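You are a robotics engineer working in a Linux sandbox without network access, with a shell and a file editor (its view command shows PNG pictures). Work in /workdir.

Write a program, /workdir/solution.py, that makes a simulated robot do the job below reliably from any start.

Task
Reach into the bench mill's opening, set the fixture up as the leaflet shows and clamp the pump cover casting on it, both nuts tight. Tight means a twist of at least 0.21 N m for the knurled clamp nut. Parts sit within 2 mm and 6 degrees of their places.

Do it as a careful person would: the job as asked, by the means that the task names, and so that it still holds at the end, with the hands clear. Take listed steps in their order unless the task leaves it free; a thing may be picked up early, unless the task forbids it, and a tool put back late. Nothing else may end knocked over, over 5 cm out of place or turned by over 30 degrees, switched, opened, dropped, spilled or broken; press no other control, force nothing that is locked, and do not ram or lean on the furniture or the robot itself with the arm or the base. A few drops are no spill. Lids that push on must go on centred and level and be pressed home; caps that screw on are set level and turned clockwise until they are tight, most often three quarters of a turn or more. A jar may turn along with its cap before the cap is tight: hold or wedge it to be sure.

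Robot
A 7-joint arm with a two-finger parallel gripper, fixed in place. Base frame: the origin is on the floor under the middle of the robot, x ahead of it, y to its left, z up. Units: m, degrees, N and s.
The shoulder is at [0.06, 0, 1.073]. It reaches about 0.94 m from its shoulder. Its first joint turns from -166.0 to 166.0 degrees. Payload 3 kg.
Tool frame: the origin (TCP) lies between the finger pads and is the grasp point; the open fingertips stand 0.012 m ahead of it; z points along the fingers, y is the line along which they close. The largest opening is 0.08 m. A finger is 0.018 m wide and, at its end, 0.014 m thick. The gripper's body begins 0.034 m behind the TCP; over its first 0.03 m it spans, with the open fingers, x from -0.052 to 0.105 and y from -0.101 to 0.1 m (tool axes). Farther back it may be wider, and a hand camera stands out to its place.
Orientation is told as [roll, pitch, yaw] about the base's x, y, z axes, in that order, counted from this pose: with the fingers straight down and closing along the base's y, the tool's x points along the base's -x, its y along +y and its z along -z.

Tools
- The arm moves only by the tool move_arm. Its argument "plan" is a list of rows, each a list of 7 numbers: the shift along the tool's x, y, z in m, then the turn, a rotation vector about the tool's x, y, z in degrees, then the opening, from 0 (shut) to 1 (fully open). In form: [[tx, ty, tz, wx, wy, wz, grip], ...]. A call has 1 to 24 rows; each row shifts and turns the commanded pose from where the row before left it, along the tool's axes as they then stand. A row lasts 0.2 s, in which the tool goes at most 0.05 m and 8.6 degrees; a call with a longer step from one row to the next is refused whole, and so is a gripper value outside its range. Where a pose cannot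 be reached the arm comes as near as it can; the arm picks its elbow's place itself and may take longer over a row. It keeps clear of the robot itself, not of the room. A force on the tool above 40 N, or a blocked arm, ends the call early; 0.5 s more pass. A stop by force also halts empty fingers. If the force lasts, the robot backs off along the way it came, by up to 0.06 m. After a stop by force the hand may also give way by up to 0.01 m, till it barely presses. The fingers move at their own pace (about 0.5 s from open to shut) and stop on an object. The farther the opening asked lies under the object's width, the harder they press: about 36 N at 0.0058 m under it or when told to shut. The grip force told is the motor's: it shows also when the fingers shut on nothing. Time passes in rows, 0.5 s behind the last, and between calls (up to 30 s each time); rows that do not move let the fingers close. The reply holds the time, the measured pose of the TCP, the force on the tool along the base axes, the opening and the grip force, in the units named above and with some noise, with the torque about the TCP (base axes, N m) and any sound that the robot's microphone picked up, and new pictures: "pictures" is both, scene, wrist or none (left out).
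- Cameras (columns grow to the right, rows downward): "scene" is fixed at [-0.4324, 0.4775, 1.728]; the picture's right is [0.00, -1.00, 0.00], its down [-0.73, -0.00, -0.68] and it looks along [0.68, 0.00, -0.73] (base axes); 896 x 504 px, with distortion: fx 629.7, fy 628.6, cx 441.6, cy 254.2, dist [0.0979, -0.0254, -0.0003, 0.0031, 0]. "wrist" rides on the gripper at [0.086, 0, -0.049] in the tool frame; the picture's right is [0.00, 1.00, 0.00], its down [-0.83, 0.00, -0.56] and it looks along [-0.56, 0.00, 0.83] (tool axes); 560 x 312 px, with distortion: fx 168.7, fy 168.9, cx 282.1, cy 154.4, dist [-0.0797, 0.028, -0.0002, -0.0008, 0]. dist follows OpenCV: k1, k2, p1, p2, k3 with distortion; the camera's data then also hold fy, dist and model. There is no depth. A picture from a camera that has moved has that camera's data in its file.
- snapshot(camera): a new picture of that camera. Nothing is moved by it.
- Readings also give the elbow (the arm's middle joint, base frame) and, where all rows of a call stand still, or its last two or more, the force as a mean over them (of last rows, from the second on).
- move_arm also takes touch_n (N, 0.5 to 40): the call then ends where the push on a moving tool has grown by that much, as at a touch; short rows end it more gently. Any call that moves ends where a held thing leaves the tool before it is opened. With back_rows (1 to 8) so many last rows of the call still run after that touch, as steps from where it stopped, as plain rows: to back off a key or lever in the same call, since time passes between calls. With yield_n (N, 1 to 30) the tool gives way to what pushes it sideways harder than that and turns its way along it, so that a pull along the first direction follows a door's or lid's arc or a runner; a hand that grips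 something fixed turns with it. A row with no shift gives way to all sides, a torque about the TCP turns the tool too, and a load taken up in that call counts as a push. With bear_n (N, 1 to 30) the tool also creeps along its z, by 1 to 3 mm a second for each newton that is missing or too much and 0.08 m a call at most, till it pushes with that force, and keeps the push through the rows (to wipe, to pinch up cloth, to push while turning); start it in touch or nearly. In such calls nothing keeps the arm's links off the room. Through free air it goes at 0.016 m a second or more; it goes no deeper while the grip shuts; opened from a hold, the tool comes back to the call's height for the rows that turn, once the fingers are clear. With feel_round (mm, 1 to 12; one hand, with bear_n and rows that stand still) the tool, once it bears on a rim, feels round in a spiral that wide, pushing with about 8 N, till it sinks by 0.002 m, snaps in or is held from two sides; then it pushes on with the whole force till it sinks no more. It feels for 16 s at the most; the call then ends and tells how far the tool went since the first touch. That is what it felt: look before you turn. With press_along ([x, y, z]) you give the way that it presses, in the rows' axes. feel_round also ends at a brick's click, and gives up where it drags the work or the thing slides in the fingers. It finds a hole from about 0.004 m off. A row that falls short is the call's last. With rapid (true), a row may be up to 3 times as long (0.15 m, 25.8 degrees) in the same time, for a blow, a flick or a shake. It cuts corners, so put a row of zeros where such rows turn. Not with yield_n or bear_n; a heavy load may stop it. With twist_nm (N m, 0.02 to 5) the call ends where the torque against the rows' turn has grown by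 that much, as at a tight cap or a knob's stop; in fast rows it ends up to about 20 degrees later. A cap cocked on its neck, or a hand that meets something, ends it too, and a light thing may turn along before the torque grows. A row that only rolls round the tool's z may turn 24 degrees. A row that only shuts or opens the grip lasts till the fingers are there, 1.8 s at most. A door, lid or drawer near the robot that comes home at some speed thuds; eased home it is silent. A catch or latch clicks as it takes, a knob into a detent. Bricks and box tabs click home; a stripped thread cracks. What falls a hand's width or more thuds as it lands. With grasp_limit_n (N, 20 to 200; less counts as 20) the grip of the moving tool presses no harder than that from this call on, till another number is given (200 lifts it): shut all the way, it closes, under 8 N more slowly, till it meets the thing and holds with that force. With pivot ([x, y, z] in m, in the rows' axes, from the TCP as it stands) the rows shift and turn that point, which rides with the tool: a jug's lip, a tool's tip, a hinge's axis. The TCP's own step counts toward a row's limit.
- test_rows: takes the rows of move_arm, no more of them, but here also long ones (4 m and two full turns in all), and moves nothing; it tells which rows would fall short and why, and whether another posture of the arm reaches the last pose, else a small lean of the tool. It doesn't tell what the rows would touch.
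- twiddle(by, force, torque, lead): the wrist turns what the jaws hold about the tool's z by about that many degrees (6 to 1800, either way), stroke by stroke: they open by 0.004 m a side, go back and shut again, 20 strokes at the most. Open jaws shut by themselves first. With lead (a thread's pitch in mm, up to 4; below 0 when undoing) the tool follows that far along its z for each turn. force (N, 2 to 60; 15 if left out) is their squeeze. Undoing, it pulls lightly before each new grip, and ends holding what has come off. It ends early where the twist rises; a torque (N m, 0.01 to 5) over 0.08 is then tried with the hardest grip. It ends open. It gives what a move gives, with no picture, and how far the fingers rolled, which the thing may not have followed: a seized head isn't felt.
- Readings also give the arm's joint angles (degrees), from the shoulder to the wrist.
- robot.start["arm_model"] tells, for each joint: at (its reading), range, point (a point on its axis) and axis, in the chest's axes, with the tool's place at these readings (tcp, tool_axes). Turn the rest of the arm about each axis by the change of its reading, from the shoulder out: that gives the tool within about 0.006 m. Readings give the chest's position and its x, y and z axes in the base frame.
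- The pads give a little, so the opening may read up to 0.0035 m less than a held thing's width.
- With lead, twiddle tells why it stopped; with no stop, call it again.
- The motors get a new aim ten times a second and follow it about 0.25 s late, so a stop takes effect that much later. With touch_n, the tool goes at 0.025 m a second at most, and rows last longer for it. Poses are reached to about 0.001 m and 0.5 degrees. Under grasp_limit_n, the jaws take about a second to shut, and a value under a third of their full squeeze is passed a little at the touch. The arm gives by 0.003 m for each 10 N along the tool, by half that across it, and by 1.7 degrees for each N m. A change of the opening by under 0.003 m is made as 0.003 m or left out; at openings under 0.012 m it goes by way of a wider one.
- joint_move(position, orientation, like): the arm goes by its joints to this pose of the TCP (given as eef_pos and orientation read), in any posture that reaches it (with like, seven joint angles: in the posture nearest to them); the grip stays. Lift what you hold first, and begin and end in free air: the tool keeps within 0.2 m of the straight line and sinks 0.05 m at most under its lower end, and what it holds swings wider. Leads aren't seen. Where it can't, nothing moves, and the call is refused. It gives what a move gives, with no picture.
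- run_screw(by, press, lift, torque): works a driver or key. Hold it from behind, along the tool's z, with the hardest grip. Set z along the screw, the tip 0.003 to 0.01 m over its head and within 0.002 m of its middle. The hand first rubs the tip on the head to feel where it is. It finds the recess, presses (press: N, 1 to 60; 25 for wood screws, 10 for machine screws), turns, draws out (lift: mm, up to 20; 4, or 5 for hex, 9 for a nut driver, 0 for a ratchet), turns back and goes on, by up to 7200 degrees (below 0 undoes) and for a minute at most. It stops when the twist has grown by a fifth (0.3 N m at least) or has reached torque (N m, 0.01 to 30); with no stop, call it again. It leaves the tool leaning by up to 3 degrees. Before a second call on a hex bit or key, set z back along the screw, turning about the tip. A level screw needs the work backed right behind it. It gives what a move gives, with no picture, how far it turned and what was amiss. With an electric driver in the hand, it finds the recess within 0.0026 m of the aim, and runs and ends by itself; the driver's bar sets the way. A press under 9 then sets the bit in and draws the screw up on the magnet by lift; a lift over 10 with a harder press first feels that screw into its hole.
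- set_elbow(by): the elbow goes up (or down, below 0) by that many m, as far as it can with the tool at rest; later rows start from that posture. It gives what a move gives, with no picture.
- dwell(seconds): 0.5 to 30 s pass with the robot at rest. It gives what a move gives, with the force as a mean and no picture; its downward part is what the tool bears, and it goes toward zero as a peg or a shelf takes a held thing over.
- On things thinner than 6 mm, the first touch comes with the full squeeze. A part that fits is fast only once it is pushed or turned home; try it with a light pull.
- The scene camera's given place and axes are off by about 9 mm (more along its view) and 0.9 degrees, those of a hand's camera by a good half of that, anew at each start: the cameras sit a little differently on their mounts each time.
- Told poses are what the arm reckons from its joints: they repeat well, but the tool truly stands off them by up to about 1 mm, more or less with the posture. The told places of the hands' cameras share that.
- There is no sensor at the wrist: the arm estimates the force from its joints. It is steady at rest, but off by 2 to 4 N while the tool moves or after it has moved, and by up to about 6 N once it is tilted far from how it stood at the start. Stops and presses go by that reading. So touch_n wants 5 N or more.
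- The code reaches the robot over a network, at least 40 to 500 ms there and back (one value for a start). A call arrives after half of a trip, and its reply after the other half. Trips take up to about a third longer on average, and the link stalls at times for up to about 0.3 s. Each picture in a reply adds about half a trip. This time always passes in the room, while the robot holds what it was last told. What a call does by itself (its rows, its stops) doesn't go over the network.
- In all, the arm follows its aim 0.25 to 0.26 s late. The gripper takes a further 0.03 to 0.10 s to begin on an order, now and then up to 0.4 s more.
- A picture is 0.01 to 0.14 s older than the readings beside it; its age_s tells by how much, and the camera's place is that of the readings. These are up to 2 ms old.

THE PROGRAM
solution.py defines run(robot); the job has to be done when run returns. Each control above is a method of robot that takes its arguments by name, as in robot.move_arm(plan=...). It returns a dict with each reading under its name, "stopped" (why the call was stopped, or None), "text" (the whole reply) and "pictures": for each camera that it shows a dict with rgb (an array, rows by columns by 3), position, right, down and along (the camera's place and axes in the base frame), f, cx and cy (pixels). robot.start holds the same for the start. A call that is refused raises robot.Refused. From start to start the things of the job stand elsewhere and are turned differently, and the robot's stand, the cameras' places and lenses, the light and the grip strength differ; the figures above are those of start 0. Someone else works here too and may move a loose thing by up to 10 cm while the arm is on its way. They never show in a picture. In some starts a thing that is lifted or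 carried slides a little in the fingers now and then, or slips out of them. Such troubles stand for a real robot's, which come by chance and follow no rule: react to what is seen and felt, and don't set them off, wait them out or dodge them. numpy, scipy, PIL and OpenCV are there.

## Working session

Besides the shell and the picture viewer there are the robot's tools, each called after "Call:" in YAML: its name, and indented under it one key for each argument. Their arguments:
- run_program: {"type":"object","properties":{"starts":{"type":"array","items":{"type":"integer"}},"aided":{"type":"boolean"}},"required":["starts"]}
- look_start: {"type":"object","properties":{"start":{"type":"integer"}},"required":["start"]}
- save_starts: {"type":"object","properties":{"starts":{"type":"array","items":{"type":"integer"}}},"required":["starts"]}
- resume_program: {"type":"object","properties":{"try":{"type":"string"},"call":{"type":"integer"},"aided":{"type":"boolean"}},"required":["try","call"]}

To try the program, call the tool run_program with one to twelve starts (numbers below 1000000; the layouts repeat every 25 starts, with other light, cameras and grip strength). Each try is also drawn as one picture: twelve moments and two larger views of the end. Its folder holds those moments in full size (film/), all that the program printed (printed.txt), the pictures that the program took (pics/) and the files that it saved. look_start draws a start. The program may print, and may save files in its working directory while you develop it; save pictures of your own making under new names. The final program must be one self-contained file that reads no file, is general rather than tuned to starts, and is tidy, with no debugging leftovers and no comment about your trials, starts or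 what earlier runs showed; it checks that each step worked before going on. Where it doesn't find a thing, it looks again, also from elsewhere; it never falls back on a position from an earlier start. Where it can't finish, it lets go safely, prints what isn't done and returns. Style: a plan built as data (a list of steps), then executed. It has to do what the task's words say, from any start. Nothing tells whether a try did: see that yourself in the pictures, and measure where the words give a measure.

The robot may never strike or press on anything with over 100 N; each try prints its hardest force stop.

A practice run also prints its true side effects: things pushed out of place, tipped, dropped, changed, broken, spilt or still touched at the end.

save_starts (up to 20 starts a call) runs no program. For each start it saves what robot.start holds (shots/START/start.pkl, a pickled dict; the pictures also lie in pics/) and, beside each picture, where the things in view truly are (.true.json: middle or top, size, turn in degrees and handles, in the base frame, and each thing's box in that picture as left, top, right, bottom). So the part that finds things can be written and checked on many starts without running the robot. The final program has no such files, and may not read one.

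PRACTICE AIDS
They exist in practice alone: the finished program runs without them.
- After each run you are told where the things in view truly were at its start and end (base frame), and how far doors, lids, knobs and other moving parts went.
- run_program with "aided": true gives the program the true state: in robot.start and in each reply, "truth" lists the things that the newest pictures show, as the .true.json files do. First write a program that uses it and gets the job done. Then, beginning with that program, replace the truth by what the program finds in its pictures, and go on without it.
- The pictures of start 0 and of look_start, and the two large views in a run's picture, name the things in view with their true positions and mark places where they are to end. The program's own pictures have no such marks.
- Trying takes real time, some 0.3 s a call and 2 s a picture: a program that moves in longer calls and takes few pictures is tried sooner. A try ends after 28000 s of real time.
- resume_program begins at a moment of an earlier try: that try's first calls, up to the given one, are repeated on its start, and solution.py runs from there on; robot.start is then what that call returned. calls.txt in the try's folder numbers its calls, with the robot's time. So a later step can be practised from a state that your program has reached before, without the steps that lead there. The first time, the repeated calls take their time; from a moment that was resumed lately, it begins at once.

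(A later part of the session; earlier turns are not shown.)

```bash
cd /workdir/dev; cat src/g_vision.py src/i_stock.py
```

```text
# ---------------------------------------------------------------- matching shapes to pictures

FREE = np.array([0.01, 0.01, 0.01, 0.3, 0.3, 0.3])
LEVEL = FREE * [1, 1, 1e-5, 1e-5, 1e-5, 1]
STEPS = np.arange(-12, 13) / 12
COMPASS = circle(1.0, 0.0, 16)[:8]


class Outline:
    """The edges of a posed shape that a view should show, and the picture's edges near them."""

    def __init__(self, shape, pose, view, blockers, search):
        eye = apply(inverse(pose), view.eye)
        middle, span, one, other = shape.edges.swapaxes(0, 1)
        facing = [((eye - middle) * normal).sum(1) > 0 for normal in (one, other)]
        rim = facing[0] != facing[1]
        keep = np.flatnonzero(rim | (facing[0] & facing[1] & shape.edge_sharp))
        keep = keep[~shape.solids.hide(eye, middle[keep])]
        points = apply(pose, middle[keep])
        shown = view.frames(points) & ~blockers.hide(view.eye, points)
        self.share = shown.mean() if len(shown) else 0.0
        keep, self.points = keep[shown], points[shown]
        if len(keep) < 8:
            self.share = 0.0
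            return
        pixels = view.project(self.points)
        self.lens = np.stack([view.project(self.points + 1e-4 * axis) - pixels
                              for axis in np.eye(3)], 2) / 1e-4
        along = np.einsum("nij,nj->ni", self.lens, span[keep] @ pose[:3, :3].T)
        outward = unit(one[keep] + other[keep])
        across = unit(along) @ [[0, 1], [-1, 0]]
        side = np.einsum("ni,nij,nj->n", across, self.lens, outward @ pose[:3, :3].T)
        across *= np.where(side < 0, -1, 1)[:, None]
        self.pull = np.einsum("ni,nij->nj", across, self.lens)
        self.weight = np.linalg.norm(along, axis=1) * np.where(rim[keep], 1.0, 0.6)
        self.offsets = STEPS * max(3.0, search * np.median(np.linalg.norm(self.pull, axis=1)))
        lines = pixels[:, None] + self.offsets[:, None] * across[:, None]
        self.likely = self.edge_profile(view, lines, across)
        if shape.painted:
            beyond = middle[keep] + 0.0008 * outward
            outer = rim[keep] & shape.edge_painted[keep] & ~shape.painted.hide(eye, 2 * beyond - eye)
            inner_ink, outer_ink = (read(view.inks[shape.colour], lines + way * across[:, None])
                                    for way in (-2, 2))
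            fits = inner_ink * (1 - 0.6 * outer_ink)
            self.likely *= np.where(outer[:, None], 0.15 + 0.85 * fits, 1)
        else:
            inside, outside = (read(view.pallor, lines + way * across[:, None]) for way in (-3, 2))
            self.likely += 0.7 * (1 - self.likely) * ramp(inside - outside, 0.02, 0.08) * rim[keep, None]

    def edge_profile(self, view, lines, across):
        """Along each line, how surely an edge of the right direction crosses there."""
        x, y = (read(slope, lines) for slope in view.slopes)
        c, s = across.T[:, :, None, None]
        power = np.maximum(((x * c + y * s) ** 2 - (y * c - x * s) ** 2).sum(2), 1e-6)
        width = 2 * int(np.ceil(1.0 / (self.offsets[1] - self.offsets[0]))) + 1
        return power / (power + 1) * (power / ndimage.maximum_filter1d(power, width, 1)) ** 4

    def agreement(self):
        near = np.exp(-0.5 * (self.offsets / 0.8) ** 2)
        return (self.likely * near).max(1)


class Matcher:
    """Fits poses of a shape to the edges in some views."""

    def __init__(self, world, shape, views, hiding=()):
        self.shape, self.views = shape, views
        fixed = world.solids.each + [planes for part in hiding for planes in part.planes()]
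        self.blockers = [Solids(view.hand + fixed) for view in views]

    def outlines(self, pose, search):
        outlines = [Outline(self.shape, pose, view, blockers, search)
                    for view, blockers in zip(self.views, self.blockers)]
        return [outline for outline in outlines if outline.share > 0.15]

    def share(self, pose):
        """How much of the shape is in plain view, summed over the views."""
        return sum(outline.share for outline in self.outlines(pose, 0.0))

    def score(self, pose):
        """The share of the shape's edges that the pictures bear out, on all of its sides."""
        outlines = self.outlines(pose, 0.0)
        if not outlines:
            return 0.0
        shares = np.array([o.share for o in outlines])
        pulls = [(unit(o.pull) @ COMPASS.T) ** 2 * o.weight[:, None] / o.weight.sum() for o in outlines]
        borne = np.array([o.agreement() @ p for o, p in zip(outlines, pulls)])
        shown = np.array([p.sum(0) for p in pulls])
        weakest_side = np.min(shares @ borne / (shares @ shown))
        each_view = np.exp(np.average(np.log(borne.sum(1) / shown.sum(1) + 0.01), weights=shares))
        return float((weakest_side + each_view) / 2 * min(1.0, shares.sum() / 0.6))

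    def colour_covered(self, pose):
        """How much of the shape's colour in the pictures falls within its silhouette."""
        total = 0.0
        for view in self.views:
            ink = view.inks[self.shape.colour]
            inside = np.zeros(ink.shape, np.uint8)
            for lump in self.shape.lumps:
                cv2.fillConvexPoly(inside, cv2.convexHull(np.int32(view.project(apply(pose, lump)).round())), 1)
            total += (ink[inside > 0] - 0.25).sum()
        return max(total, 0.0)

    def refine(self, pose, freedom, searches, axes=np.eye(3)):
        """Moves a pose onto the pictures' edges; freedom gives its play along and about axes."""
        for search in searches:
            outlines = self.outlines(pose, search)
            if not outlines:
                break
            middle = apply(pose, self.shape.middle)
            lever = np.vstack([np.c_[o.pull @ axes, np.cross(o.points - middle, o.pull) @ axes]
                               for o in outlines]) * freedom
            likely = np.vstack([o.likely for o in outlines])
            offsets = np.vstack([np.tile(o.offsets, (len(o.likely), 1)) for o in outlines])
            weight = np.concatenate([o.weight for o in outlines])
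            step = np.zeros(6)
            for spread in (0.6, 0.45, 0.35, 0.28, 0.22, 0.22):
                sigma = spread * offsets[:, -1:]
                belief = likely * np.exp(-0.5 * ((offsets - (lever @ step)[:, None]) / sigma) ** 2)
                total = belief.sum(1) + 1e-9
                trust = weight * total / (total + 0.5) / sigma[:, 0] ** 2
                aim = (belief * offsets).sum(1) / total
                step = np.linalg.solve((lever.T * trust) @ lever + 4 * np.eye(6), lever.T @ (trust * aim))
            move = (step * freedom).reshape(2, 3) @ axes.T
            pose = shift(middle + move[0]) @ twist(move[1]) @ shift(-middle) @ pose
        return pose


def posed(shape, middle, yaw=0.0, tilt=0.0, roll=0.0):
    return shift(middle) @ turn(Z, yaw) @ turn(Y, tilt) @ turn(X, roll) @ shift(-shape.middle)


def set_on(shape, pose, floor):
    """The pose moved up or down until the shape's lowest point is at a height."""
    return shift(0, 0, floor - apply(pose, shape.corners)[:, 2].min()) @ pose


def uneven(world, point, radius, others=()):
    """Whether anything near a point could keep a part from resting level."""
    around = np.vstack([point + circle(radius * k, 0, 16) for k in (0.5, 1.0)])
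    return bool(np.ptp(world.floor_under(around)) > 0 or abs(point[1] - BENCH_RIGHT) < radius
                or any(part.distance(around).min() < 0.002 for part in others))


def misfit(world, shape, pose, others):
    """How far a pose sinks into the furniture or other parts, or floats over them."""
    points = apply(pose, shape.points)
    if shape in SPIGOTED and lean_of(pose) < 45 and world.sockets_near(apply(pose, SPIGOT_LENGTH * Z), 0.006):
        points = points[shape.points[:, 2] > SPIGOT_LENGTH - 0.0001]
    lowest = min(thing.distance(points).min() for thing in (world, *others))
    on_peg = shape is WASHER and any(np.linalg.norm(peg - pose[:3, 3]) < 0.004 for peg in world.pegs)
    return 0.0 if on_peg else abs(float(lowest))


def resting_poses(world, shape, point, others):
    """How a shape might rest at a point: pairs of a pose and the play that it has."""
    floors = set(world.floor_under(point + circle(0.007, 0, 8)).tolist())
    tops = [apply(part.pose, lump) for part in others if part.fitted for lump in part.shape.lumps]
    floors |= {round(top[:, 2].max(), 4) for top in tops
               if np.linalg.norm((top - point)[:, :2], axis=1).min() < max(shape.reach, np.ptp(top[:, 0]) / 2)}
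    if shape is WASHER:
        floors = {peg[2] for peg in world.pegs if np.linalg.norm((peg - point)[:2]) < 0.01} or floors
    yaws = range(0, 360, 30 if shape.spins else 20)
    level, leaning = [(0, 0, 0)] if shape.spins else [(yaw, 0, 0) for yaw in yaws], []
    if shape in (*SPIGOTED, NUT):
        level += [(yaw, 90, 0) for yaw in yaws] + [(0, 180, 0)] * (shape in (PAD, NUT))
    if shape is NUT:
        level += [(yaw, 46, 0) for yaw in yaws]
    if shape is CLAMP:
        level += [(yaw, 0, 90) for yaw in yaws]
    if shape is NUT and uneven(world, point, shape.reach, others):
        leaning = [(yaw, tilt, 0) for yaw in range(0, 360, 45) for tilt in (45, 135)]
    if shape is CLAMP and uneven(world, point, shape.reach, others):
        leaning = [(yaw, 0, roll) for yaw in yaws for roll in (-42, 42)]
    poses = [(set_on(shape, posed(shape, point, *angles), floor), freedom) for floor in floors
             for group, freedom in ((level, LEVEL), (leaning, FREE)) for angles in group]
    for mouth in world.sockets_near(point, 0.016) if shape in SPIGOTED else ():
        poses.append((shift(mouth - SPIGOT_LENGTH * Z), LEVEL))
        poses += [(shift(mouth) @ turn(Z, yaw) @ turn(Y, 20) @ shift(0, 0, -0.007), FREE) for yaw in yaws[::2]]
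    if shape is PIN:
        poses += [(pose @ shift(0, 0, along), freedom) for pose, freedom in poses
                  for along in (-0.013, 0.013) if lean_of(pose) > 45]
    return poses


def alike(shape, one, other, distance, angle):
    """Whether two poses of a shape have about the same middle and the same axis."""
    apart = np.linalg.norm(apply(one, shape.middle) - apply(other, shape.middle))
    return apart < distance and angle_between(one[:, 2], other[:, 2]) < angle


def foot_lead(view, pose):
    """How much bigger a lying post's foot shows in a view than its tip; below 0 if it is smaller."""
    sight = unit(view.eye - pose[:3, 3])
    offsets, across = np.linspace(-0.008, 0.008, 33), np.cross(pose[:3, 2], sight)
    clear = 0.008 - 0.003 * abs(sight @ pose[:3, 2]) / np.linalg.norm(across)
    light, sizes = np.sqrt(view.rgb + 10).mean(2), []
    for end in (pose, pose @ END_FOR_END):
        rows = apply(end, np.outer(np.linspace(0.0005, clear, 8), Z))
        patch = view.sample(light, rows[:, None] + np.outer(offsets, unit(across)))
        ground = np.linspace(patch[:, :4].mean(1), patch[:, -4:].mean(1), len(offsets), axis=1)
        flanks = (np.abs(offsets) + 0.002) * (np.abs(offsets) < 0.006)
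        sizes.append((np.minimum(np.abs(patch - ground), 2) @ flanks).mean() + 1e-6)
    return max(clear, 0) * np.log(sizes[0] / sizes[1])


def match(world, shape, point, views, others=(), earlier=()):
    """The part of a shape that best explains the pictures near a point.

    Earlier poses are tried too, and are trusted to have something to rest on.
    """
    others = [part for part in others if part.distance(point) < 0.08]
    matcher = Matcher(world, shape, views, others)

    def rated(pose, level, leeway=0.0025):
        excess = max(0, misfit(world, shape, pose, others) - leeway)
        excess += 0.01 * any(mirage.shape is shape and alike(shape, mirage.pose, pose, 0.006, 30)
                             for mirage in world.mirages)
        return Part(shape, pose, matcher.score(pose) - 40 * excess - (300 * excess) ** 2, level)

    wide = max(0.007, shape.reach / 2.5)
    trials = [rated(matcher.refine(pose, freedom, [wide, wide / 2]), freedom is LEVEL, 0.006)
              for pose, freedom in resting_poses(world, shape, point, others)]
    trials.sort(key=lambda part: -part.score)
    found = []
    for trial in [t for t in trials if t.level][:4] + [t for t in trials if not t.level][:3]:
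        pose = matcher.refine(trial.pose, LEVEL if trial.level else FREE, [wide / 2, 0.003, 0.0])
        if trial.level:
            found.append(rated(pose, True))
        if shape is not WASHER and uneven(world, apply(pose, shape.middle), shape.reach, others):
            found.append(rated(matcher.refine(pose, FREE, [0.006, 0.003, 0.0, 0.0]), False))
    for part in earlier:
        pose = matcher.refine(part.pose, LEVEL if part.level else FREE, [0.004, 0.002, 0.0])
        found.append(rated(pose, part.level, 1.0 if gap_between(pose, part.pose)[0] < 0.004 else 0.0025))
    merits = np.array([part.score for part in found])
    if shape.painted and shape.spins:
        covered = np.array([matcher.colour_covered(part.pose) for part in found])
        merits += 0.3 * covered / (covered.max() + 1)
    best = found[merits.argmax()]
    slight = (0.004, 14) if shape in SPIGOTED else (0.003, 10 if shape.spins else 3.5)
    plain = [part.level and (merit > merits.max() - 0.03 or alike(shape, part.pose, best.pose, *slight))
             for part, merit in zip(found, merits)]
    best = found[np.argmax(merits + 100 * np.array(plain))]
    lying = 45 < lean_of(best.pose) < 135
    if shape is POST and lying and sum(foot_lead(view, best.pose) for view in views) < 0:
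        best.pose = best.pose @ END_FOR_END
    return best


def ink_maps(world, views, grid):
    """For each colour, how well the views agree that it is at each point of a grid."""
    sums, weights = {}, np.full(grid.shape[:2], 10.0)
    for view in views:
        distance = np.linalg.norm(grid - view.eye, axis=-1)
        shown = view.frames(grid) & (distance < 0.4)
        if shown.any():
            shown[shown] = ~Solids(view.hand + world.solids.each).hide(view.eye, grid[shown])
        weight = shown / np.maximum(distance, 0.2) ** 4
        weights += weight
        for colour, ink in view.inks.items():
            sums[colour] = sums.get(colour, 0) + weight * view.sample(ink, grid)
    return {colour: np.float32(total / weights) for colour, total in sums.items()}


def blobs(ink, grid, size):
    """Points of a grid where an ink gathers in spots of about a size, the clearest first."""
    cells = size / (grid[1, 0, 0] - grid[0, 0, 0])
    near, around = (cv2.GaussianBlur(ink, (0, 0), cells * k) for k in (0.6, 1.8))
    spots = near - 0.7 * around
    peaks = (spots == ndimage.maximum_filter(spots, int(cells) * 2 + 3)) & (spots > 0.04)
    return grid[peaks][np.argsort(-spots[peaks])]


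def best_views(world, views, point, count=3):
    """The nearest views that show a point."""
    shown = [view for view in views if view.frames(point)
             and not Solids(view.hand + world.solids.each).hide(view.eye, point)[0]]
    return sorted(shown, key=lambda view: np.linalg.norm(view.eye - point))[:count]


def find_boards(world, views):
    """Fits the two loose parts boards, which lie left and right of the mill."""
    world.boards = []
    world.rebuild()
    grid = level_grid(np.arange(-0.33, 0.14, 0.005), np.arange(-0.56, 0.56, 0.005), BOARD_Z)
    white = cv2.GaussianBlur(ink_maps(world, views, grid)["white"], (0, 0), 10)
    for shape, side in ((LEFT_BOARD, 1), (RIGHT_BOARD, -1)):
        point = grid.reshape(-1, 3)[np.argmax(white * (side * grid[..., 1] > MILL_SIDE))]
        matcher = Matcher(world, shape, best_views(world, views, point, 4))
        poses = [matcher.refine(shift(point[0], point[1], BENCH_Z) @ turn(Z, yaw), LEVEL,
                                [0.03, 0.02, 0.008, 0.003, 0.0]) for yaw in range(-45, 46, 15)]
        pose = max(poses, key=matcher.score)
        if matcher.score(pose) > 0.2:
            world.boards.append(Part(shape, pose, matcher.score(pose)))
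    world.rebuild()


def bench_colour(views):
    """The logarithm of the bench's colour, from a strip of it that is mostly bare."""
    strip = level_grid(np.arange(-0.24, 0.1, 0.01), np.arange(0.42, 0.55, 0.01), BENCH_Z)
    return np.log(np.median(np.vstack([view.sample(view.rgb, strip)[view.frames(strip)]
                                       for view in views]), 0) + 12)


class Chart:
    """Where some views show each colour of part, on the bench and perhaps in the mill."""

    def __init__(self, world, views, inside_mill):
        self.world, self.inside_mill = world, inside_mill
        self.grid = level_grid(np.arange(-0.29, 0.2, 0.003), np.arange(-0.58, 0.62, 0.003), 0.0)
        floor = world.floor_under(self.grid)
        self.grid[..., 2] = floor + 0.012
        self.searched = (((floor <= BOARD_Z) | inside_mill) & (self.grid[..., 0] > BENCH_FRONT - 0.003)
                         & (world.distance(self.grid + 0.006 * Z) > 0.002))
        self.inks = ink_maps(world, views, self.grid)

    def spots(self, shape):
        """Points where a part of a shape may be, the likeliest first."""
        size = shape.reach / 2.5 if shape.painted else 0.009
        points = [point for point in blobs(self.inks[shape.colour] * self.searched, self.grid, size)
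                  if all(part.distance(point) > 0.005 for part in self.world.parts)]
        marks = self.world.pegs + self.world.sockets + [np.r_[xy, PLATE_Z] for xy in STUDS]
        marks += [corner for board in self.world.boards for corner in apply(board.pose, board.shape.corners)]
        if not shape.painted:
            points.sort(key=lambda p: any(np.linalg.norm((mark - p)[:2]) < 0.011 for mark in marks))
        if shape is WASHER:
            points = [peg + 0.003 * Z for peg in self.world.pegs] + points
        return points


# ---------------------------------------------------------------- finding the parts

BENCH_SPOTS = [(-0.21, -0.1), (-0.17, -0.33), (-0.06, -0.27), (0.08, -0.33), (-0.04, -0.41),
               (-0.21, 0.08), (-0.17, 0.25), (-0.05, 0.24), (0.08, 0.26), (0.03, 0.42),
               (-0.08, 0.48), (-0.19, 0.42)]
MILL_SPOTS = [(-0.1, 0.13), (0.04, 0.14), (-0.1, 0.0), (0.08, 0.0), (0.04, -0.14), (-0.1, -0.13)]
PLAIN_SCORE, CLOSE_SCORE = 0.5, 0.34


def examine(hand, shape, point, others, earlier=()):
    """The best match for a shape near a point, from two close looks."""
    views = [hand.look_at(point, 0.13, steepest=15)]
    with suppress(Trouble):
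        views.append(hand.look_at(point, 0.13, away_from=point - views[0].eye, steepest=30))
    return match(hand.world, shape, point, views, others, earlier)


def find_leaflet(hand):
    """Measures where the leaflet stands, so that the arm may come close to it."""
    world, views = hand.world, []
    nearest = shift(LEAFLET_CORNER) @ turn(Z, LEAFLET_HEADING)
    world.leaflets = [nearest]
    world.rebuild()
    foot = apply(nearest, (-0.02, 0.08, 0.02))
    for _ in range(3):
        with suppress(Trouble):
            views.append(hand.look_at(foot, 0.25, away_from=foot - views[-1].eye if views else None, steepest=25))
        world.leaflets = []
        world.rebuild()
        matcher = Matcher(world, LEAFLET, views)
        pose = max((matcher.refine(shift(x, y, 0) @ nearest, LEVEL, [0.02, 0.008, 0.003, 0.0])
                    for x, y in product((0.01, 0.03, 0.05), repeat=2)), key=matcher.score)
        note("leaflet", pose[:2, 3] * 1e3, heading_of(pose[:, 0]), matcher.score(pose), matcher.share(pose))
        found = matcher.score(pose) > PLAIN_SCORE
        world.leaflets = [pose if found else nearest]
        world.rebuild()
        if found:
            return


def missing(world, shape):
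    return KIT[shape] - sum(part.shape is shape for part in world.parts)


def add_if_clear(world, part):
    """Notes a part, if one like it is missing and its place is not taken."""
    taken = any(other.distance(part.points()).min() < -0.003 or other.distance(part.middle) < 0
                for other in world.parts)
    if missing(world, part.shape) and not taken:
        world.parts.append(part)


def find_kind(hand, shape, chart, views):
    """Notes the plain parts of a shape, from the survey or a closer look; gives all that it examined."""
    def worth_a_look(point):
        return missing(world, shape) and all(part.distance(point) > 0.003 for part in world.parts)

    world, doubtful, examined = hand.world, [], []
    for rank, point in enumerate(chart.spots(shape)[:4 * missing(world, shape) + 4]):
        if worth_a_look(point):
            part = match(world, shape, point, best_views(world, views, point), world.parts)
            if part.score > PLAIN_SCORE and shape is not PIN:
                add_if_clear(world, part)
            else:
                doubtful.append((rank / 50 - part.score, part.middle if part.score > 0.3 else point))
    for _, point in sorted(doubtful, key=lambda spot: spot[0])[:2 * missing(world, shape) + 3]:
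        if worth_a_look(point):
            with suppress(Trouble):
                examined.append(examine(hand, shape, point, world.parts))
                if examined[-1].score > PLAIN_SCORE - 0.05:
                    add_if_clear(world, examined[-1])
    return examined


def take_stock(hand):
    """Finds the boards and the parts that are missing, looking again from elsewhere if need be."""
    world, examined = hand.world, []
    for attempt in range(3):
        spots = [(*xy, BOARD_Z) for xy in BENCH_SPOTS] + [(*xy, 0.81) for xy in MILL_SPOTS] * (attempt > 0)
        aside = apply(turn(Z, 130 * world.surveys), X) * 0.03 * (world.surveys > 0)
        world.surveys += 1
        views = []
        for spot in spots:
            with suppress(Trouble):
                views.append(hand.look_at(spot + aside, 0.21, steepest=8 + 10 * attempt))
        if hand.rig.bench_colour is None:
            hand.rig.bench_colour = bench_colour(views)
        if attempt == 0 or len(world.boards) < 2:
            find_boards(world, views)
        if attempt == 0:
            find_leaflet(hand)
        chart = Chart(world, views, inside_mill=attempt > 0)
        for shape in KIT:
            if missing(world, shape):
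                examined += find_kind(hand, shape, chart, views)
        for part in sorted(examined, key=lambda part: -part.score):
            if part.score > CLOSE_SCORE + 0.06 * (attempt == 0):
                add_if_clear(world, part)
        if not any(missing(world, shape) for shape in KIT):
            return
```

```bash
cd /workdir/dev; cat src/h_hand.py src/k_work.py
```

```text
# ---------------------------------------------------------------- moving

ROOMY = 0.012
TALLEST_PART = 0.041


class Hand:
    """The robot's tool, moved in the station frame along ways that are checked first."""

    def __init__(self, robot, world):
        self.robot, self.world = robot, world
        self.reply = robot.start
        self.arm = Arm(robot.start)
        self.rig = Rig(np.eye(4))
        self.rig.told_mount = inverse(self.pose) @ self.view_of(robot.start, "wrist").told
        self.aim = self.pose
        self.grip = 1.0
        self.held = None
        self.held_width = 0.0
        self.in_hand = np.eye(4)

    @property
    def pose(self):
        pose = shift(self.reply["eef_pos"])
        pose[:3, :3] = Rotation.from_euler("xyz", self.reply["orientation"], degrees=True).as_matrix()
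        return self.rig.base @ pose @ FINGERS_DOWN

    @property
    def joints(self):
        return np.array(self.reply["joint angles"], float)

    @property
    def opening(self):
        return self.reply["finger_gap"]

    @property
    def force(self):
        return self.rig.base[:3, :3] @ self.reply["force"]

    def view_of(self, reply, camera):
        view = View(reply["pictures"][camera], self.rig, camera == "wrist")
        view.opening = self.opening
        return view

    def look(self, camera="wrist"):
        return self.view_of(self.robot.snapshot(camera=camera), camera)

    def call(self, control, goal=None, **arguments):
        """Uses a control of the robot, and notes the pose (base frame) that it is left aiming at."""
        self.reply = getattr(self.robot, control)(**arguments)
        reached = goal is not None and not self.reply["stopped"]
        self.aim = inverse(self.rig.base) @ (goal if reached else self.pose)
        if self.held and self.opening < SHUT:
            part, self.held = self.held, None
            raise Lost(f"the {part.shape.name} left the fingers", part)
        return self.reply["stopped"]

    @property
    def commanded(self):
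        return self.rig.base @ self.aim

    def rows_to(self, poses):
        rows, last = [], self.commanded
        for pose in poses:
            step = inverse(last) @ pose
            rows.append([*step[:3, 3].tolist(), *np.degrees(rotvec_of(step)).tolist(), self.grip])
            last = pose
        return rows

    def line(self, goal, step=0.03, **options):
        """Goes straight to a pose; gives why it stopped early, or None."""
        while True:
            distance, angle = gap_between(self.commanded, goal)
            count = int(max(distance / step, angle / 8)) + 1
            poses = between(self.commanded, goal, count)[:24]
            stopped = self.call("move_arm", poses[-1], plan=self.rows_to(poses), **options)
            if stopped or count <= 24:
                return stopped

    def set_opening(self, opening, **options):
        self.grip = float(np.clip(opening / FULL_OPENING, 0, 1))
        return self.call("move_arm", self.commanded, plan=[[0, 0, 0, 0, 0, 0, self.grip]], **options)

    def press(self, **options):
        """Moves with the tool bearing straight down."""
        return self.call("move_arm", bear_n=10, press_along=(-self.pose[2, :3]).tolist(), **options)

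    def posture(self, poses):
        """Joint angles for poses, and their room to the joint limits."""
        self.arm.base = self.rig.base
        return self.arm.solve(poses)

    def link_room(self, joints):
        self.arm.base = self.rig.base
        return (self.world.distance(self.arm.spheres(joints)) - self.arm.radii).min(1)

    def room_along(self, postures):
        """The room of hand, links and held part at each of some postures."""
        links = self.link_room(postures)
        poses = self.arm.tools(postures)
        room = np.minimum(links, self.world.hand_room(poses, self.opening, (self.held,)))
        if self.held:
            room = np.minimum(room, self.world.part_room(self.held, poses @ self.in_hand))
        return room

    def way_is_free(self, postures, margin):
        """Whether joint moves through postures keep a margin, or what room their ends have."""
        steps = [np.linspace(a, b, int(np.abs(b - a).max() / 1.5) + 3)
                 for a, b in zip(postures, postures[1:])]
        way = np.vstack(steps)
        room = self.room_along(way)
        tools = self.arm.tools(way)
        lower_end = tools[[0, -1], 2, 3].min()
        if tools[:, 2, 3].min() < lower_end - (0.04 if lower_end > 0.85 else 0.006):
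            return False
        if self.held and tools[:, 0, 3].min() < min(*tools[[0, -1], 0, 3], BENCH_FRONT + 0.05) - 0.005:
            return False
        needed = np.full(len(way), margin)
        for end in (0, -1):
            gone = np.linalg.norm(tools[:, :3, 3] - tools[end, :3, 3], axis=1)
            needed = np.minimum(needed, max(room[end] - 0.002, 0.0005) + 0.15 * gone)
        return bool((room >= needed)[1:].all())

    def way_out(self, pose):
        """A pose, then others that lead in straight legs to where the arm has room all round."""
        way, lengths = [pose], np.arange(0, 0.16, 0.012)
        for directions in ([Z], [Y, -Y, -X, unit(Z + Y), unit(Z - Y), unit(Z - X)], [Z]):
            poses = np.array([shift(d * length) @ way[-1] for d in directions for length in lengths])
            postures, limits = self.posture(poses)
            room = np.where(limits > 1, self.room_along(postures), -1).reshape(len(directions), -1)
            passable = np.minimum.accumulate(room, 1) > np.minimum(room[:, :1], 0.004) - 0.001
            best = np.argmax(np.where(passable, np.minimum(room, ROOMY) - 0.02 * lengths, -1))
            if best % len(lengths):
                way.append(poses[best])
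            if room.flat[best] >= ROOMY - 0.001:
                break
        return way

    @staticmethod
    def ways_between(start, goal):
        """Lists of poses by which to go from one pose to another, the plainest first."""
        def raised(pose, z, back):
            outward = np.sign(pose[1, 3]) * (MILL_SIDE < abs(pose[1, 3]) < MILL_SIDE + 0.1)
            return shift(-back, outward * back / 2, max(z - pose[2, 3], 0.02)) @ pose
        yield [goal]
        for z, back in product((0.0, 0.86, 0.92, 0.98, 1.06), (0.0, 0.07)):
            over_start, over_goal = raised(start, z, back), raised(goal, z, back)
            yield [over_goal, goal]
            yield [over_start, goal]
            yield [over_start, over_goal, goal]
            middle = (over_start[:3, 3] + over_goal[:3, 3]) / 2
            middle[0] = min(middle[0], -0.1)
            yield [over_start, hand_at(middle + 0.03 * Z), over_goal, goal]

    def travel(self, goal):
        """Goes through free air to a pose, in the elbow-up posture."""
        way_in = self.way_out(goal)[::-1]
        for pose in self.way_out(self.commanded)[1:]:
            if self.line(pose, step=0.015):
                raise Trouble("the arm was stopped on its way out")
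        self.cross_to(way_in[0])
        for pose in way_in[1:]:
            if self.line(pose, step=0.005, touch_n=10):
                raise Trouble("the arm was stopped on its way in")

    def cross_to(self, goal):
        refused = 0
        for margin, way in product((0.014, 0.006), self.ways_between(self.pose, goal)):
            postures, limits = self.posture(way)
            if refused < 6 and limits.min() > 0.5 and self.way_is_free([self.joints, *postures], margin):
                try:
                    for pose, joints in zip(way, postures):
                        self.swing(pose, joints)
                    return
                except self.robot.Refused:
                    refused += 1
        self.world.snags.append(goal)
        raise Trouble("no free way for the arm")

    def swing(self, pose, joints):
        local = inverse(self.rig.base) @ pose @ FINGERS_DOWN
        angles = Rotation.from_matrix(local[:3, :3]).as_euler("xyz", degrees=True)
        stopped = self.call("joint_move", pose, position=local[:3, 3].tolist(),
                            orientation=angles.tolist(), like=joints.tolist())
        if stopped:
            raise Trouble(f"the arm was stopped on its way: {stopped}")

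    def viewpoints(self, target, distance, away_from=None, steepest=0.0):
        """Tool poses from which the hand camera sees a point, the best first."""
        poses, costs = [], []
        mount = self.rig.mount
        for yaw in range(-120, 181, 20):
            for pitch in (-15, 0, 17, 34):
                for slant in (-20, 0, 12):
                    pose = hand_at((0, 0, 0), yaw, pitch)
                    sight = (pose @ mount @ turn(X, -slant))[:3, 2]
                    pose[:3, 3] = target - distance * sight - (pose @ mount)[:3, 3]
                    cost = abs(angle_between(sight, -Z) - steepest) / 25 + abs(slant) / 40
                    apart = 90 if away_from is None else angle_between(sight, away_from)
                    if apart > 12:
                        poses.append(pose)
                        costs.append(cost + max(0, 45 - apart) / 8)
        poses, costs = np.array(poses), np.array(costs)
        own = hand_points(round(self.opening, 3)) @ poses[:, :3, :3].swapaxes(1, 2) + poses[:, None, :3, 3]
        height = own[..., 2] - np.minimum(self.world.floor_under(own), BOARD_Z)
        eyes = (poses @ mount)[:, :3, 3]
        hidden = self.world.solids.hide(target + 0.009 * unit(eyes - target), eyes)
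        good = ~hidden & (height.min(1) > TALLEST_PART + 0.003)
        poses, costs = poses[good], costs[good]
        if not len(poses):
            return []
        joints, limits = self.posture(poses)
        room = np.minimum(self.world.hand_room(poses, self.opening), self.link_room(joints))
        costs += np.abs(joints - self.joints).max(1) / 90 + np.maximum(0, 15 - limits) / 15
        return [poses[k] for k in np.argsort(costs) if limits[k] > 3 and room[k] > 0.012]

    def look_at(self, target, distance, away_from=None, steepest=0.0):
        """A picture of a point from about a distance, or from farther off if need be."""
        for farther in (0.0, 0.02, 0.045, 0.09, 0.16):
            for pose in self.viewpoints(np.asarray(target), distance + farther, away_from, steepest)[:3]:
                try:
                    self.travel(pose)
                    return self.look()
                except Trouble:
                    continue
        raise Trouble("no place to look from")


PLATE_VIEWS = [((-0.07, 0.0, 0.98), 0, 0), ((-0.03, 0.02, 0.94), 55, -12),
               ((-0.04, 0.0, 0.93), 0, 22), ((-0.03, -0.02, 0.94), -55, -12),
               ((-0.04, 0.0, 0.925), 0, -5)]


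def spot_plate(hand):
    """Finds the plate roughly, turning the hand and looking again until it shows."""
    views = [hand.view_of(hand.robot.start, camera) for camera in ("wrist", "scene")]
    for turns in range(8):
        for view in views:
            score, plate = find_plate(view)
            if score > 5.0:
                hand.rig.base = inverse(plate) @ hand.rig.base
                return
        place = hand.pose[:3, 3]
        toward = unit((place - hand.arm.shoulder) * (1, 1, 0))
        swing = turn(Z, (0, 30, -60, -30, 120, 30, -180, 90)[turns])
        place = hand.arm.shoulder + 0.33 * swing[:3, :3] @ toward + 0.12 * Z
        hand.line(hand_at(place, heading_of(place - hand.arm.shoulder)))
        views = [hand.look("wrist"), hand.look("scene")]
    raise GiveUp("the fixture plate was not found")


def take_bearings(hand):
    """Finds the fixture plate exactly and calibrates the hand camera on its rings."""
    spot_plate(hand)
    for attempt in range(3):
        views = []
        for place, yaw, pitch in PLATE_VIEWS:
            hand.travel(hand_at(np.add(place, 0.015 * attempt * Z), yaw + 8 * attempt, pitch))
            views.append(hand.look())
            score, plate = find_plate(views[0]) if len(views) == 1 else (0, None)
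            if score > 5.0:
                hand.rig.base = inverse(plate) @ hand.rig.base
        rings, error = calibrate(hand.rig, views)
        if rings >= 20 and error < 0.3:
            return views
    raise GiveUp("the fixture plate could not be measured")


# ---------------------------------------------------------------- handling one part

SEEN_SCORE, HELD_SCORE = 0.25, 0.22
SLIDING = np.array([0.0003, 0.0005, 0.01, 1e-6, 1e-6, 1e-6])
STILL = [[0.0] * 7] * 2


def others_than(world, part):
    return [other for other in world.parts if other is not part]


def look_again(hand, part):
    """Measures a loose part from close by."""
    found = examine(hand, part.shape, part.middle, others_than(hand.world, part), [part])
    if found.score < CLOSE_SCORE - 0.04:
        raise Lost(f"the {part.shape.name} is no longer where it was", part)
    part.pose, part.score, part.level = found.pose, found.score, found.level


def widest_opening(hand, pose, width, without):
    """The opening for passing round a part that leaves the most room on both sides of the fingers."""
    spares = np.arange(0.005, 0.0181, 0.001)
    rooms = [min(spare / 2, *hand.world.hand_room(backed_off([pose] * 2, np.c_[[0.004, 0.02]]),
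                                                  width + spare, without)) for spare in spares]
    return width + spares[np.argmax(np.round(rooms, 4))]


def suspect(part, what):
    """Raises a trouble that rests on one picture, but only once, as the part is then looked at closely."""
    if what not in part.suspicions:
        part.suspicions.add(what)
        raise Trouble(f"the {part.shape.name} {what}")


def last_look(hand, part, pose):
    """A part's pose as checked from where the hand stands, if it shows from there."""
    view = hand.look()
    matcher = Matcher(hand.world, part.shape, [view], others_than(hand.world, part))
    if matcher.share(pose) < 0.55:
        return pose
    grazing = (1 - unit(view.eye - part.middle)[2] ** 2) ** 2
    seen = matcher.refine(pose, LEVEL + np.r_[0.001 * grazing * Z, 0, 0, 0], [0.003, 0.0])
    if part.shape.spins:
        seen = seen @ turn(Z, heading_of((inverse(seen) @ pose)[:, 0]))
    note("last", matcher.share(pose), matcher.score(seen), gap_between(seen, pose)[0] * 1e3)
    if matcher.score(seen) < SEEN_SCORE or gap_between(seen, pose)[0] > 0.004:
        suspect(part, "does not lie as it did")
        return pose
    seen[2, 3] = pose[2, 3]
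    return between(pose, seen, 2)[0]


def descend(hand, goal, leeway=0.003):
    """Brings the hand down from just above a pose that is close to things."""
    hand.line(backed_off(goal, 0.025), touch_n=8)
    hand.line(goal, step=0.003, touch_n=7)
    if gap_between(hand.pose, goal)[0] > leeway:
        hand.world.snags.append(goal)
        raise Trouble("the hand met something on its way down")


def take(hand, part, carry):
    """Picks a part up."""
    grasp = carry.grasp
    hand.set_opening(widest_opening(hand, carry.start @ grasp.tool, grasp.width, (part,)))
    hand.travel(backed_off(carry.start @ grasp.tool, APPROACH))
    pose = last_look(hand, part, carry.start)
    descend(hand, pose @ grasp.tool)
    in_hand = inverse(hand.pose) @ pose
    hand.set_opening(0.0)
    if hand.opening < SHUT and part.score < PLAIN_SCORE and not grasp.rough:
        hand.world.mirages.append(part)
        raise Lost(f"there was no {part.shape.name} between the fingers", part)
    if hand.opening < SHUT or not (grasp.rough or -0.004 < hand.opening - grasp.width < 0.002):
        hand.world.snags.append(pose @ grasp.tool)
        raise Trouble(f"the fingers did not close on the {part.shape.name} as they should")
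    centring = inverse(grasp.tool)[1, 3] - in_hand[1, 3]
    hand.held, hand.held_width, hand.in_hand = part, hand.opening + 0.001, shift(0, centring, 0) @ in_hand
    hand.line(shift(0, 0, 0.03) @ hand.commanded, step=0.01)


def shove(hand, part, stroke):
    """Draws a part over the surface that it lies on."""
    hand.set_opening(0.0 if stroke.pressing else FULL_OPENING)
    hand.travel(backed_off(stroke.start, APPROACH))
    descend(hand, stroke.start, leeway=0.005)
    if stroke.pressing:
        hand.press(plan=STILL * 4)
        pulled = shift(stroke.end[:3, 3] - stroke.start[:3, 3]) @ hand.commanded
        hand.press(plan=hand.rows_to(between(hand.commanded, pulled, 24)))
    else:
        hand.line(stroke.end, step=0.004, touch_n=15)
    part.pose = shift(*(hand.pose - stroke.start)[:2, 3], 0) @ part.pose
    hand.line(backed_off(hand.commanded, APPROACH), step=0.01)
    hand.set_opening(0.04)


def check_hold(hand):
    """Looks whether the held part still lies between the fingers as it did, and notes a slide."""
    part, view = hand.held, hand.look()
    matcher = Matcher(hand.world, part.shape, [view])
    believed, closing = view.tool @ hand.in_hand, view.tool[:3, 1]
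    down = unit(closing * closing[2] - Z)
    axes = np.c_[np.cross(closing, down), closing, down]
    poses = [matcher.refine(shift(slide * down) @ believed, SLIDING, [0.002, 0.0, 0.0], axes)
             for slide in (0.0, 0.003, 0.006, 0.009)]
    scores = [matcher.score(pose) for pose in poses]
    slide = (poses[np.argmax(scores)] - believed)[:3, 3] @ down
    note("hold", part.shape.name, matcher.share(believed), np.array(scores), slide * 1e3)
    if abs(hand.opening + 0.001 - hand.held_width) > 0.003:
        raise Trouble(f"the {part.shape.name} has turned in the fingers")
    if max(scores) < HELD_SCORE and matcher.share(believed) > 0.3:
        suspect(part, "has shifted in the fingers")
    elif slide > 0.004 and max(scores) > 1.35 * scores[0]:
        hand.in_hand = inverse(view.tool) @ shift(slide * down) @ believed


def bring_over(hand, end, height):
    """Carries the held part to a height over the pose in which it is to be left."""
    over = shift(0, 0, height) @ end
    hand.travel(over @ inverse(hand.in_hand))
    check_hold(hand)
    hand.line(over @ inverse(hand.in_hand), touch_n=8)


def height_over(hand, end):
    return (hand.pose @ hand.in_hand)[2, 3] - end[2, 3]


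def lower(hand, end, beyond):
    """Lowers the held part gently until it touches, or is a little beyond a pose."""
    hand.line(shift(0, 0, -beyond) @ end @ inverse(hand.in_hand), step=0.002, touch_n=6)


def let_go(hand):
    """Opens the fingers where they are and draws them back."""
    part, hand.held = hand.held, None
    part.pose = hand.pose @ hand.in_hand
    hand.set_opening(min(widest_opening(hand, hand.pose, hand.opening + 0.001, (part,)), hand.opening + 0.013))
    hand.line(backed_off(hand.commanded, APPROACH), step=0.01)


def put_down(hand, end, beyond=0.004):
    hand.travel(shift(0, 0, 0.02) @ end @ inverse(hand.in_hand))
    lower(hand, end, beyond)
    let_go(hand)


def work_home(hand, end, lead_in):
    """Lowers the held part into its place, feeling round for the fit; gives whether it is home."""
    entered = min(lead_in - 0.004, 0.006)
    for spiral in (3, 6):
        bring_over(hand, end, lead_in + 0.012)
        lower(hand, end, 0.001)
        for _ in range(3):
            before = height_over(hand, end)
            if before < 0.0015:
                return True
            if before < entered:
                hand.press(plan=STILL * 3)
            else:
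                hand.press(plan=STILL, feel_round=spiral)
            if height_over(hand, end) > before - 0.001:
                break
        if height_over(hand, end) < entered:
            return True
        hand.line(shift(0, 0, lead_in + 0.012 - height_over(hand, end)) @ hand.commanded, step=0.004)
    return False


def gauge_top(hand, post):
    """The width of a standing post's upper end, taken between the fingers."""
    places = np.array([hand_at(apply(post.pose, (0, 0, 0.034 + FINGERTIP)), yaw) for yaw in range(0, 360, 30)])
    place = places[stand_costs(hand, places, 0.02, (post,)).argmin()]
    hand.set_opening(0.02)
    hand.travel(backed_off(place, APPROACH))
    descend(hand, place)
    hand.set_opening(0.0)
    width = hand.opening + 0.001
    hand.set_opening(0.02)
    hand.line(backed_off(hand.commanded, APPROACH), step=0.01)
    return width


def riding_high(world, part, views, others):
    """A part as it is if it stands clearly higher than its match has it, or else the match."""
    matcher = Matcher(world, part.shape, views, others)
    pose = matcher.refine(shift(0, 0, 0.004) @ part.pose, FREE, [0.004, 0.002, 0.0, 0.0])
    raised = Part(part.shape, pose, matcher.score(pose))
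    return raised if raised.middle[2] > part.middle[2] + 0.003 and raised.score > 1.3 * part.score else part


def sits_at(hand, part, pose):
    """Whether a pose is what best explains pictures of a part from two or three sides."""
    shape, world, others = part.shape, hand.world, others_than(hand.world, part)
    middle, views = apply(pose, shape.middle), [hand.look()]
    for _ in range(2):
        views.append(hand.look_at(middle, 0.12, away_from=middle - views[-1].eye, steepest=40))
        found = match(world, shape, middle, views, others, [Part(shape, pose, level=True)])
        found = riding_high(world, found, views, others)
        turned = not shape.spins and gap_between(found.pose, pose)[1] > 4
        note("seat", shape.name, found.score, (found.middle - middle) * 1e3, lean_of(found.pose), turned)
        if found.score > SEEN_SCORE and alike(shape, found.pose, pose, 0.003, 6) and not turned:
            part.pose = pose
            return True
    if found.score > SEEN_SCORE:
        part.pose, part.level = found.pose, found.level
    return False
```

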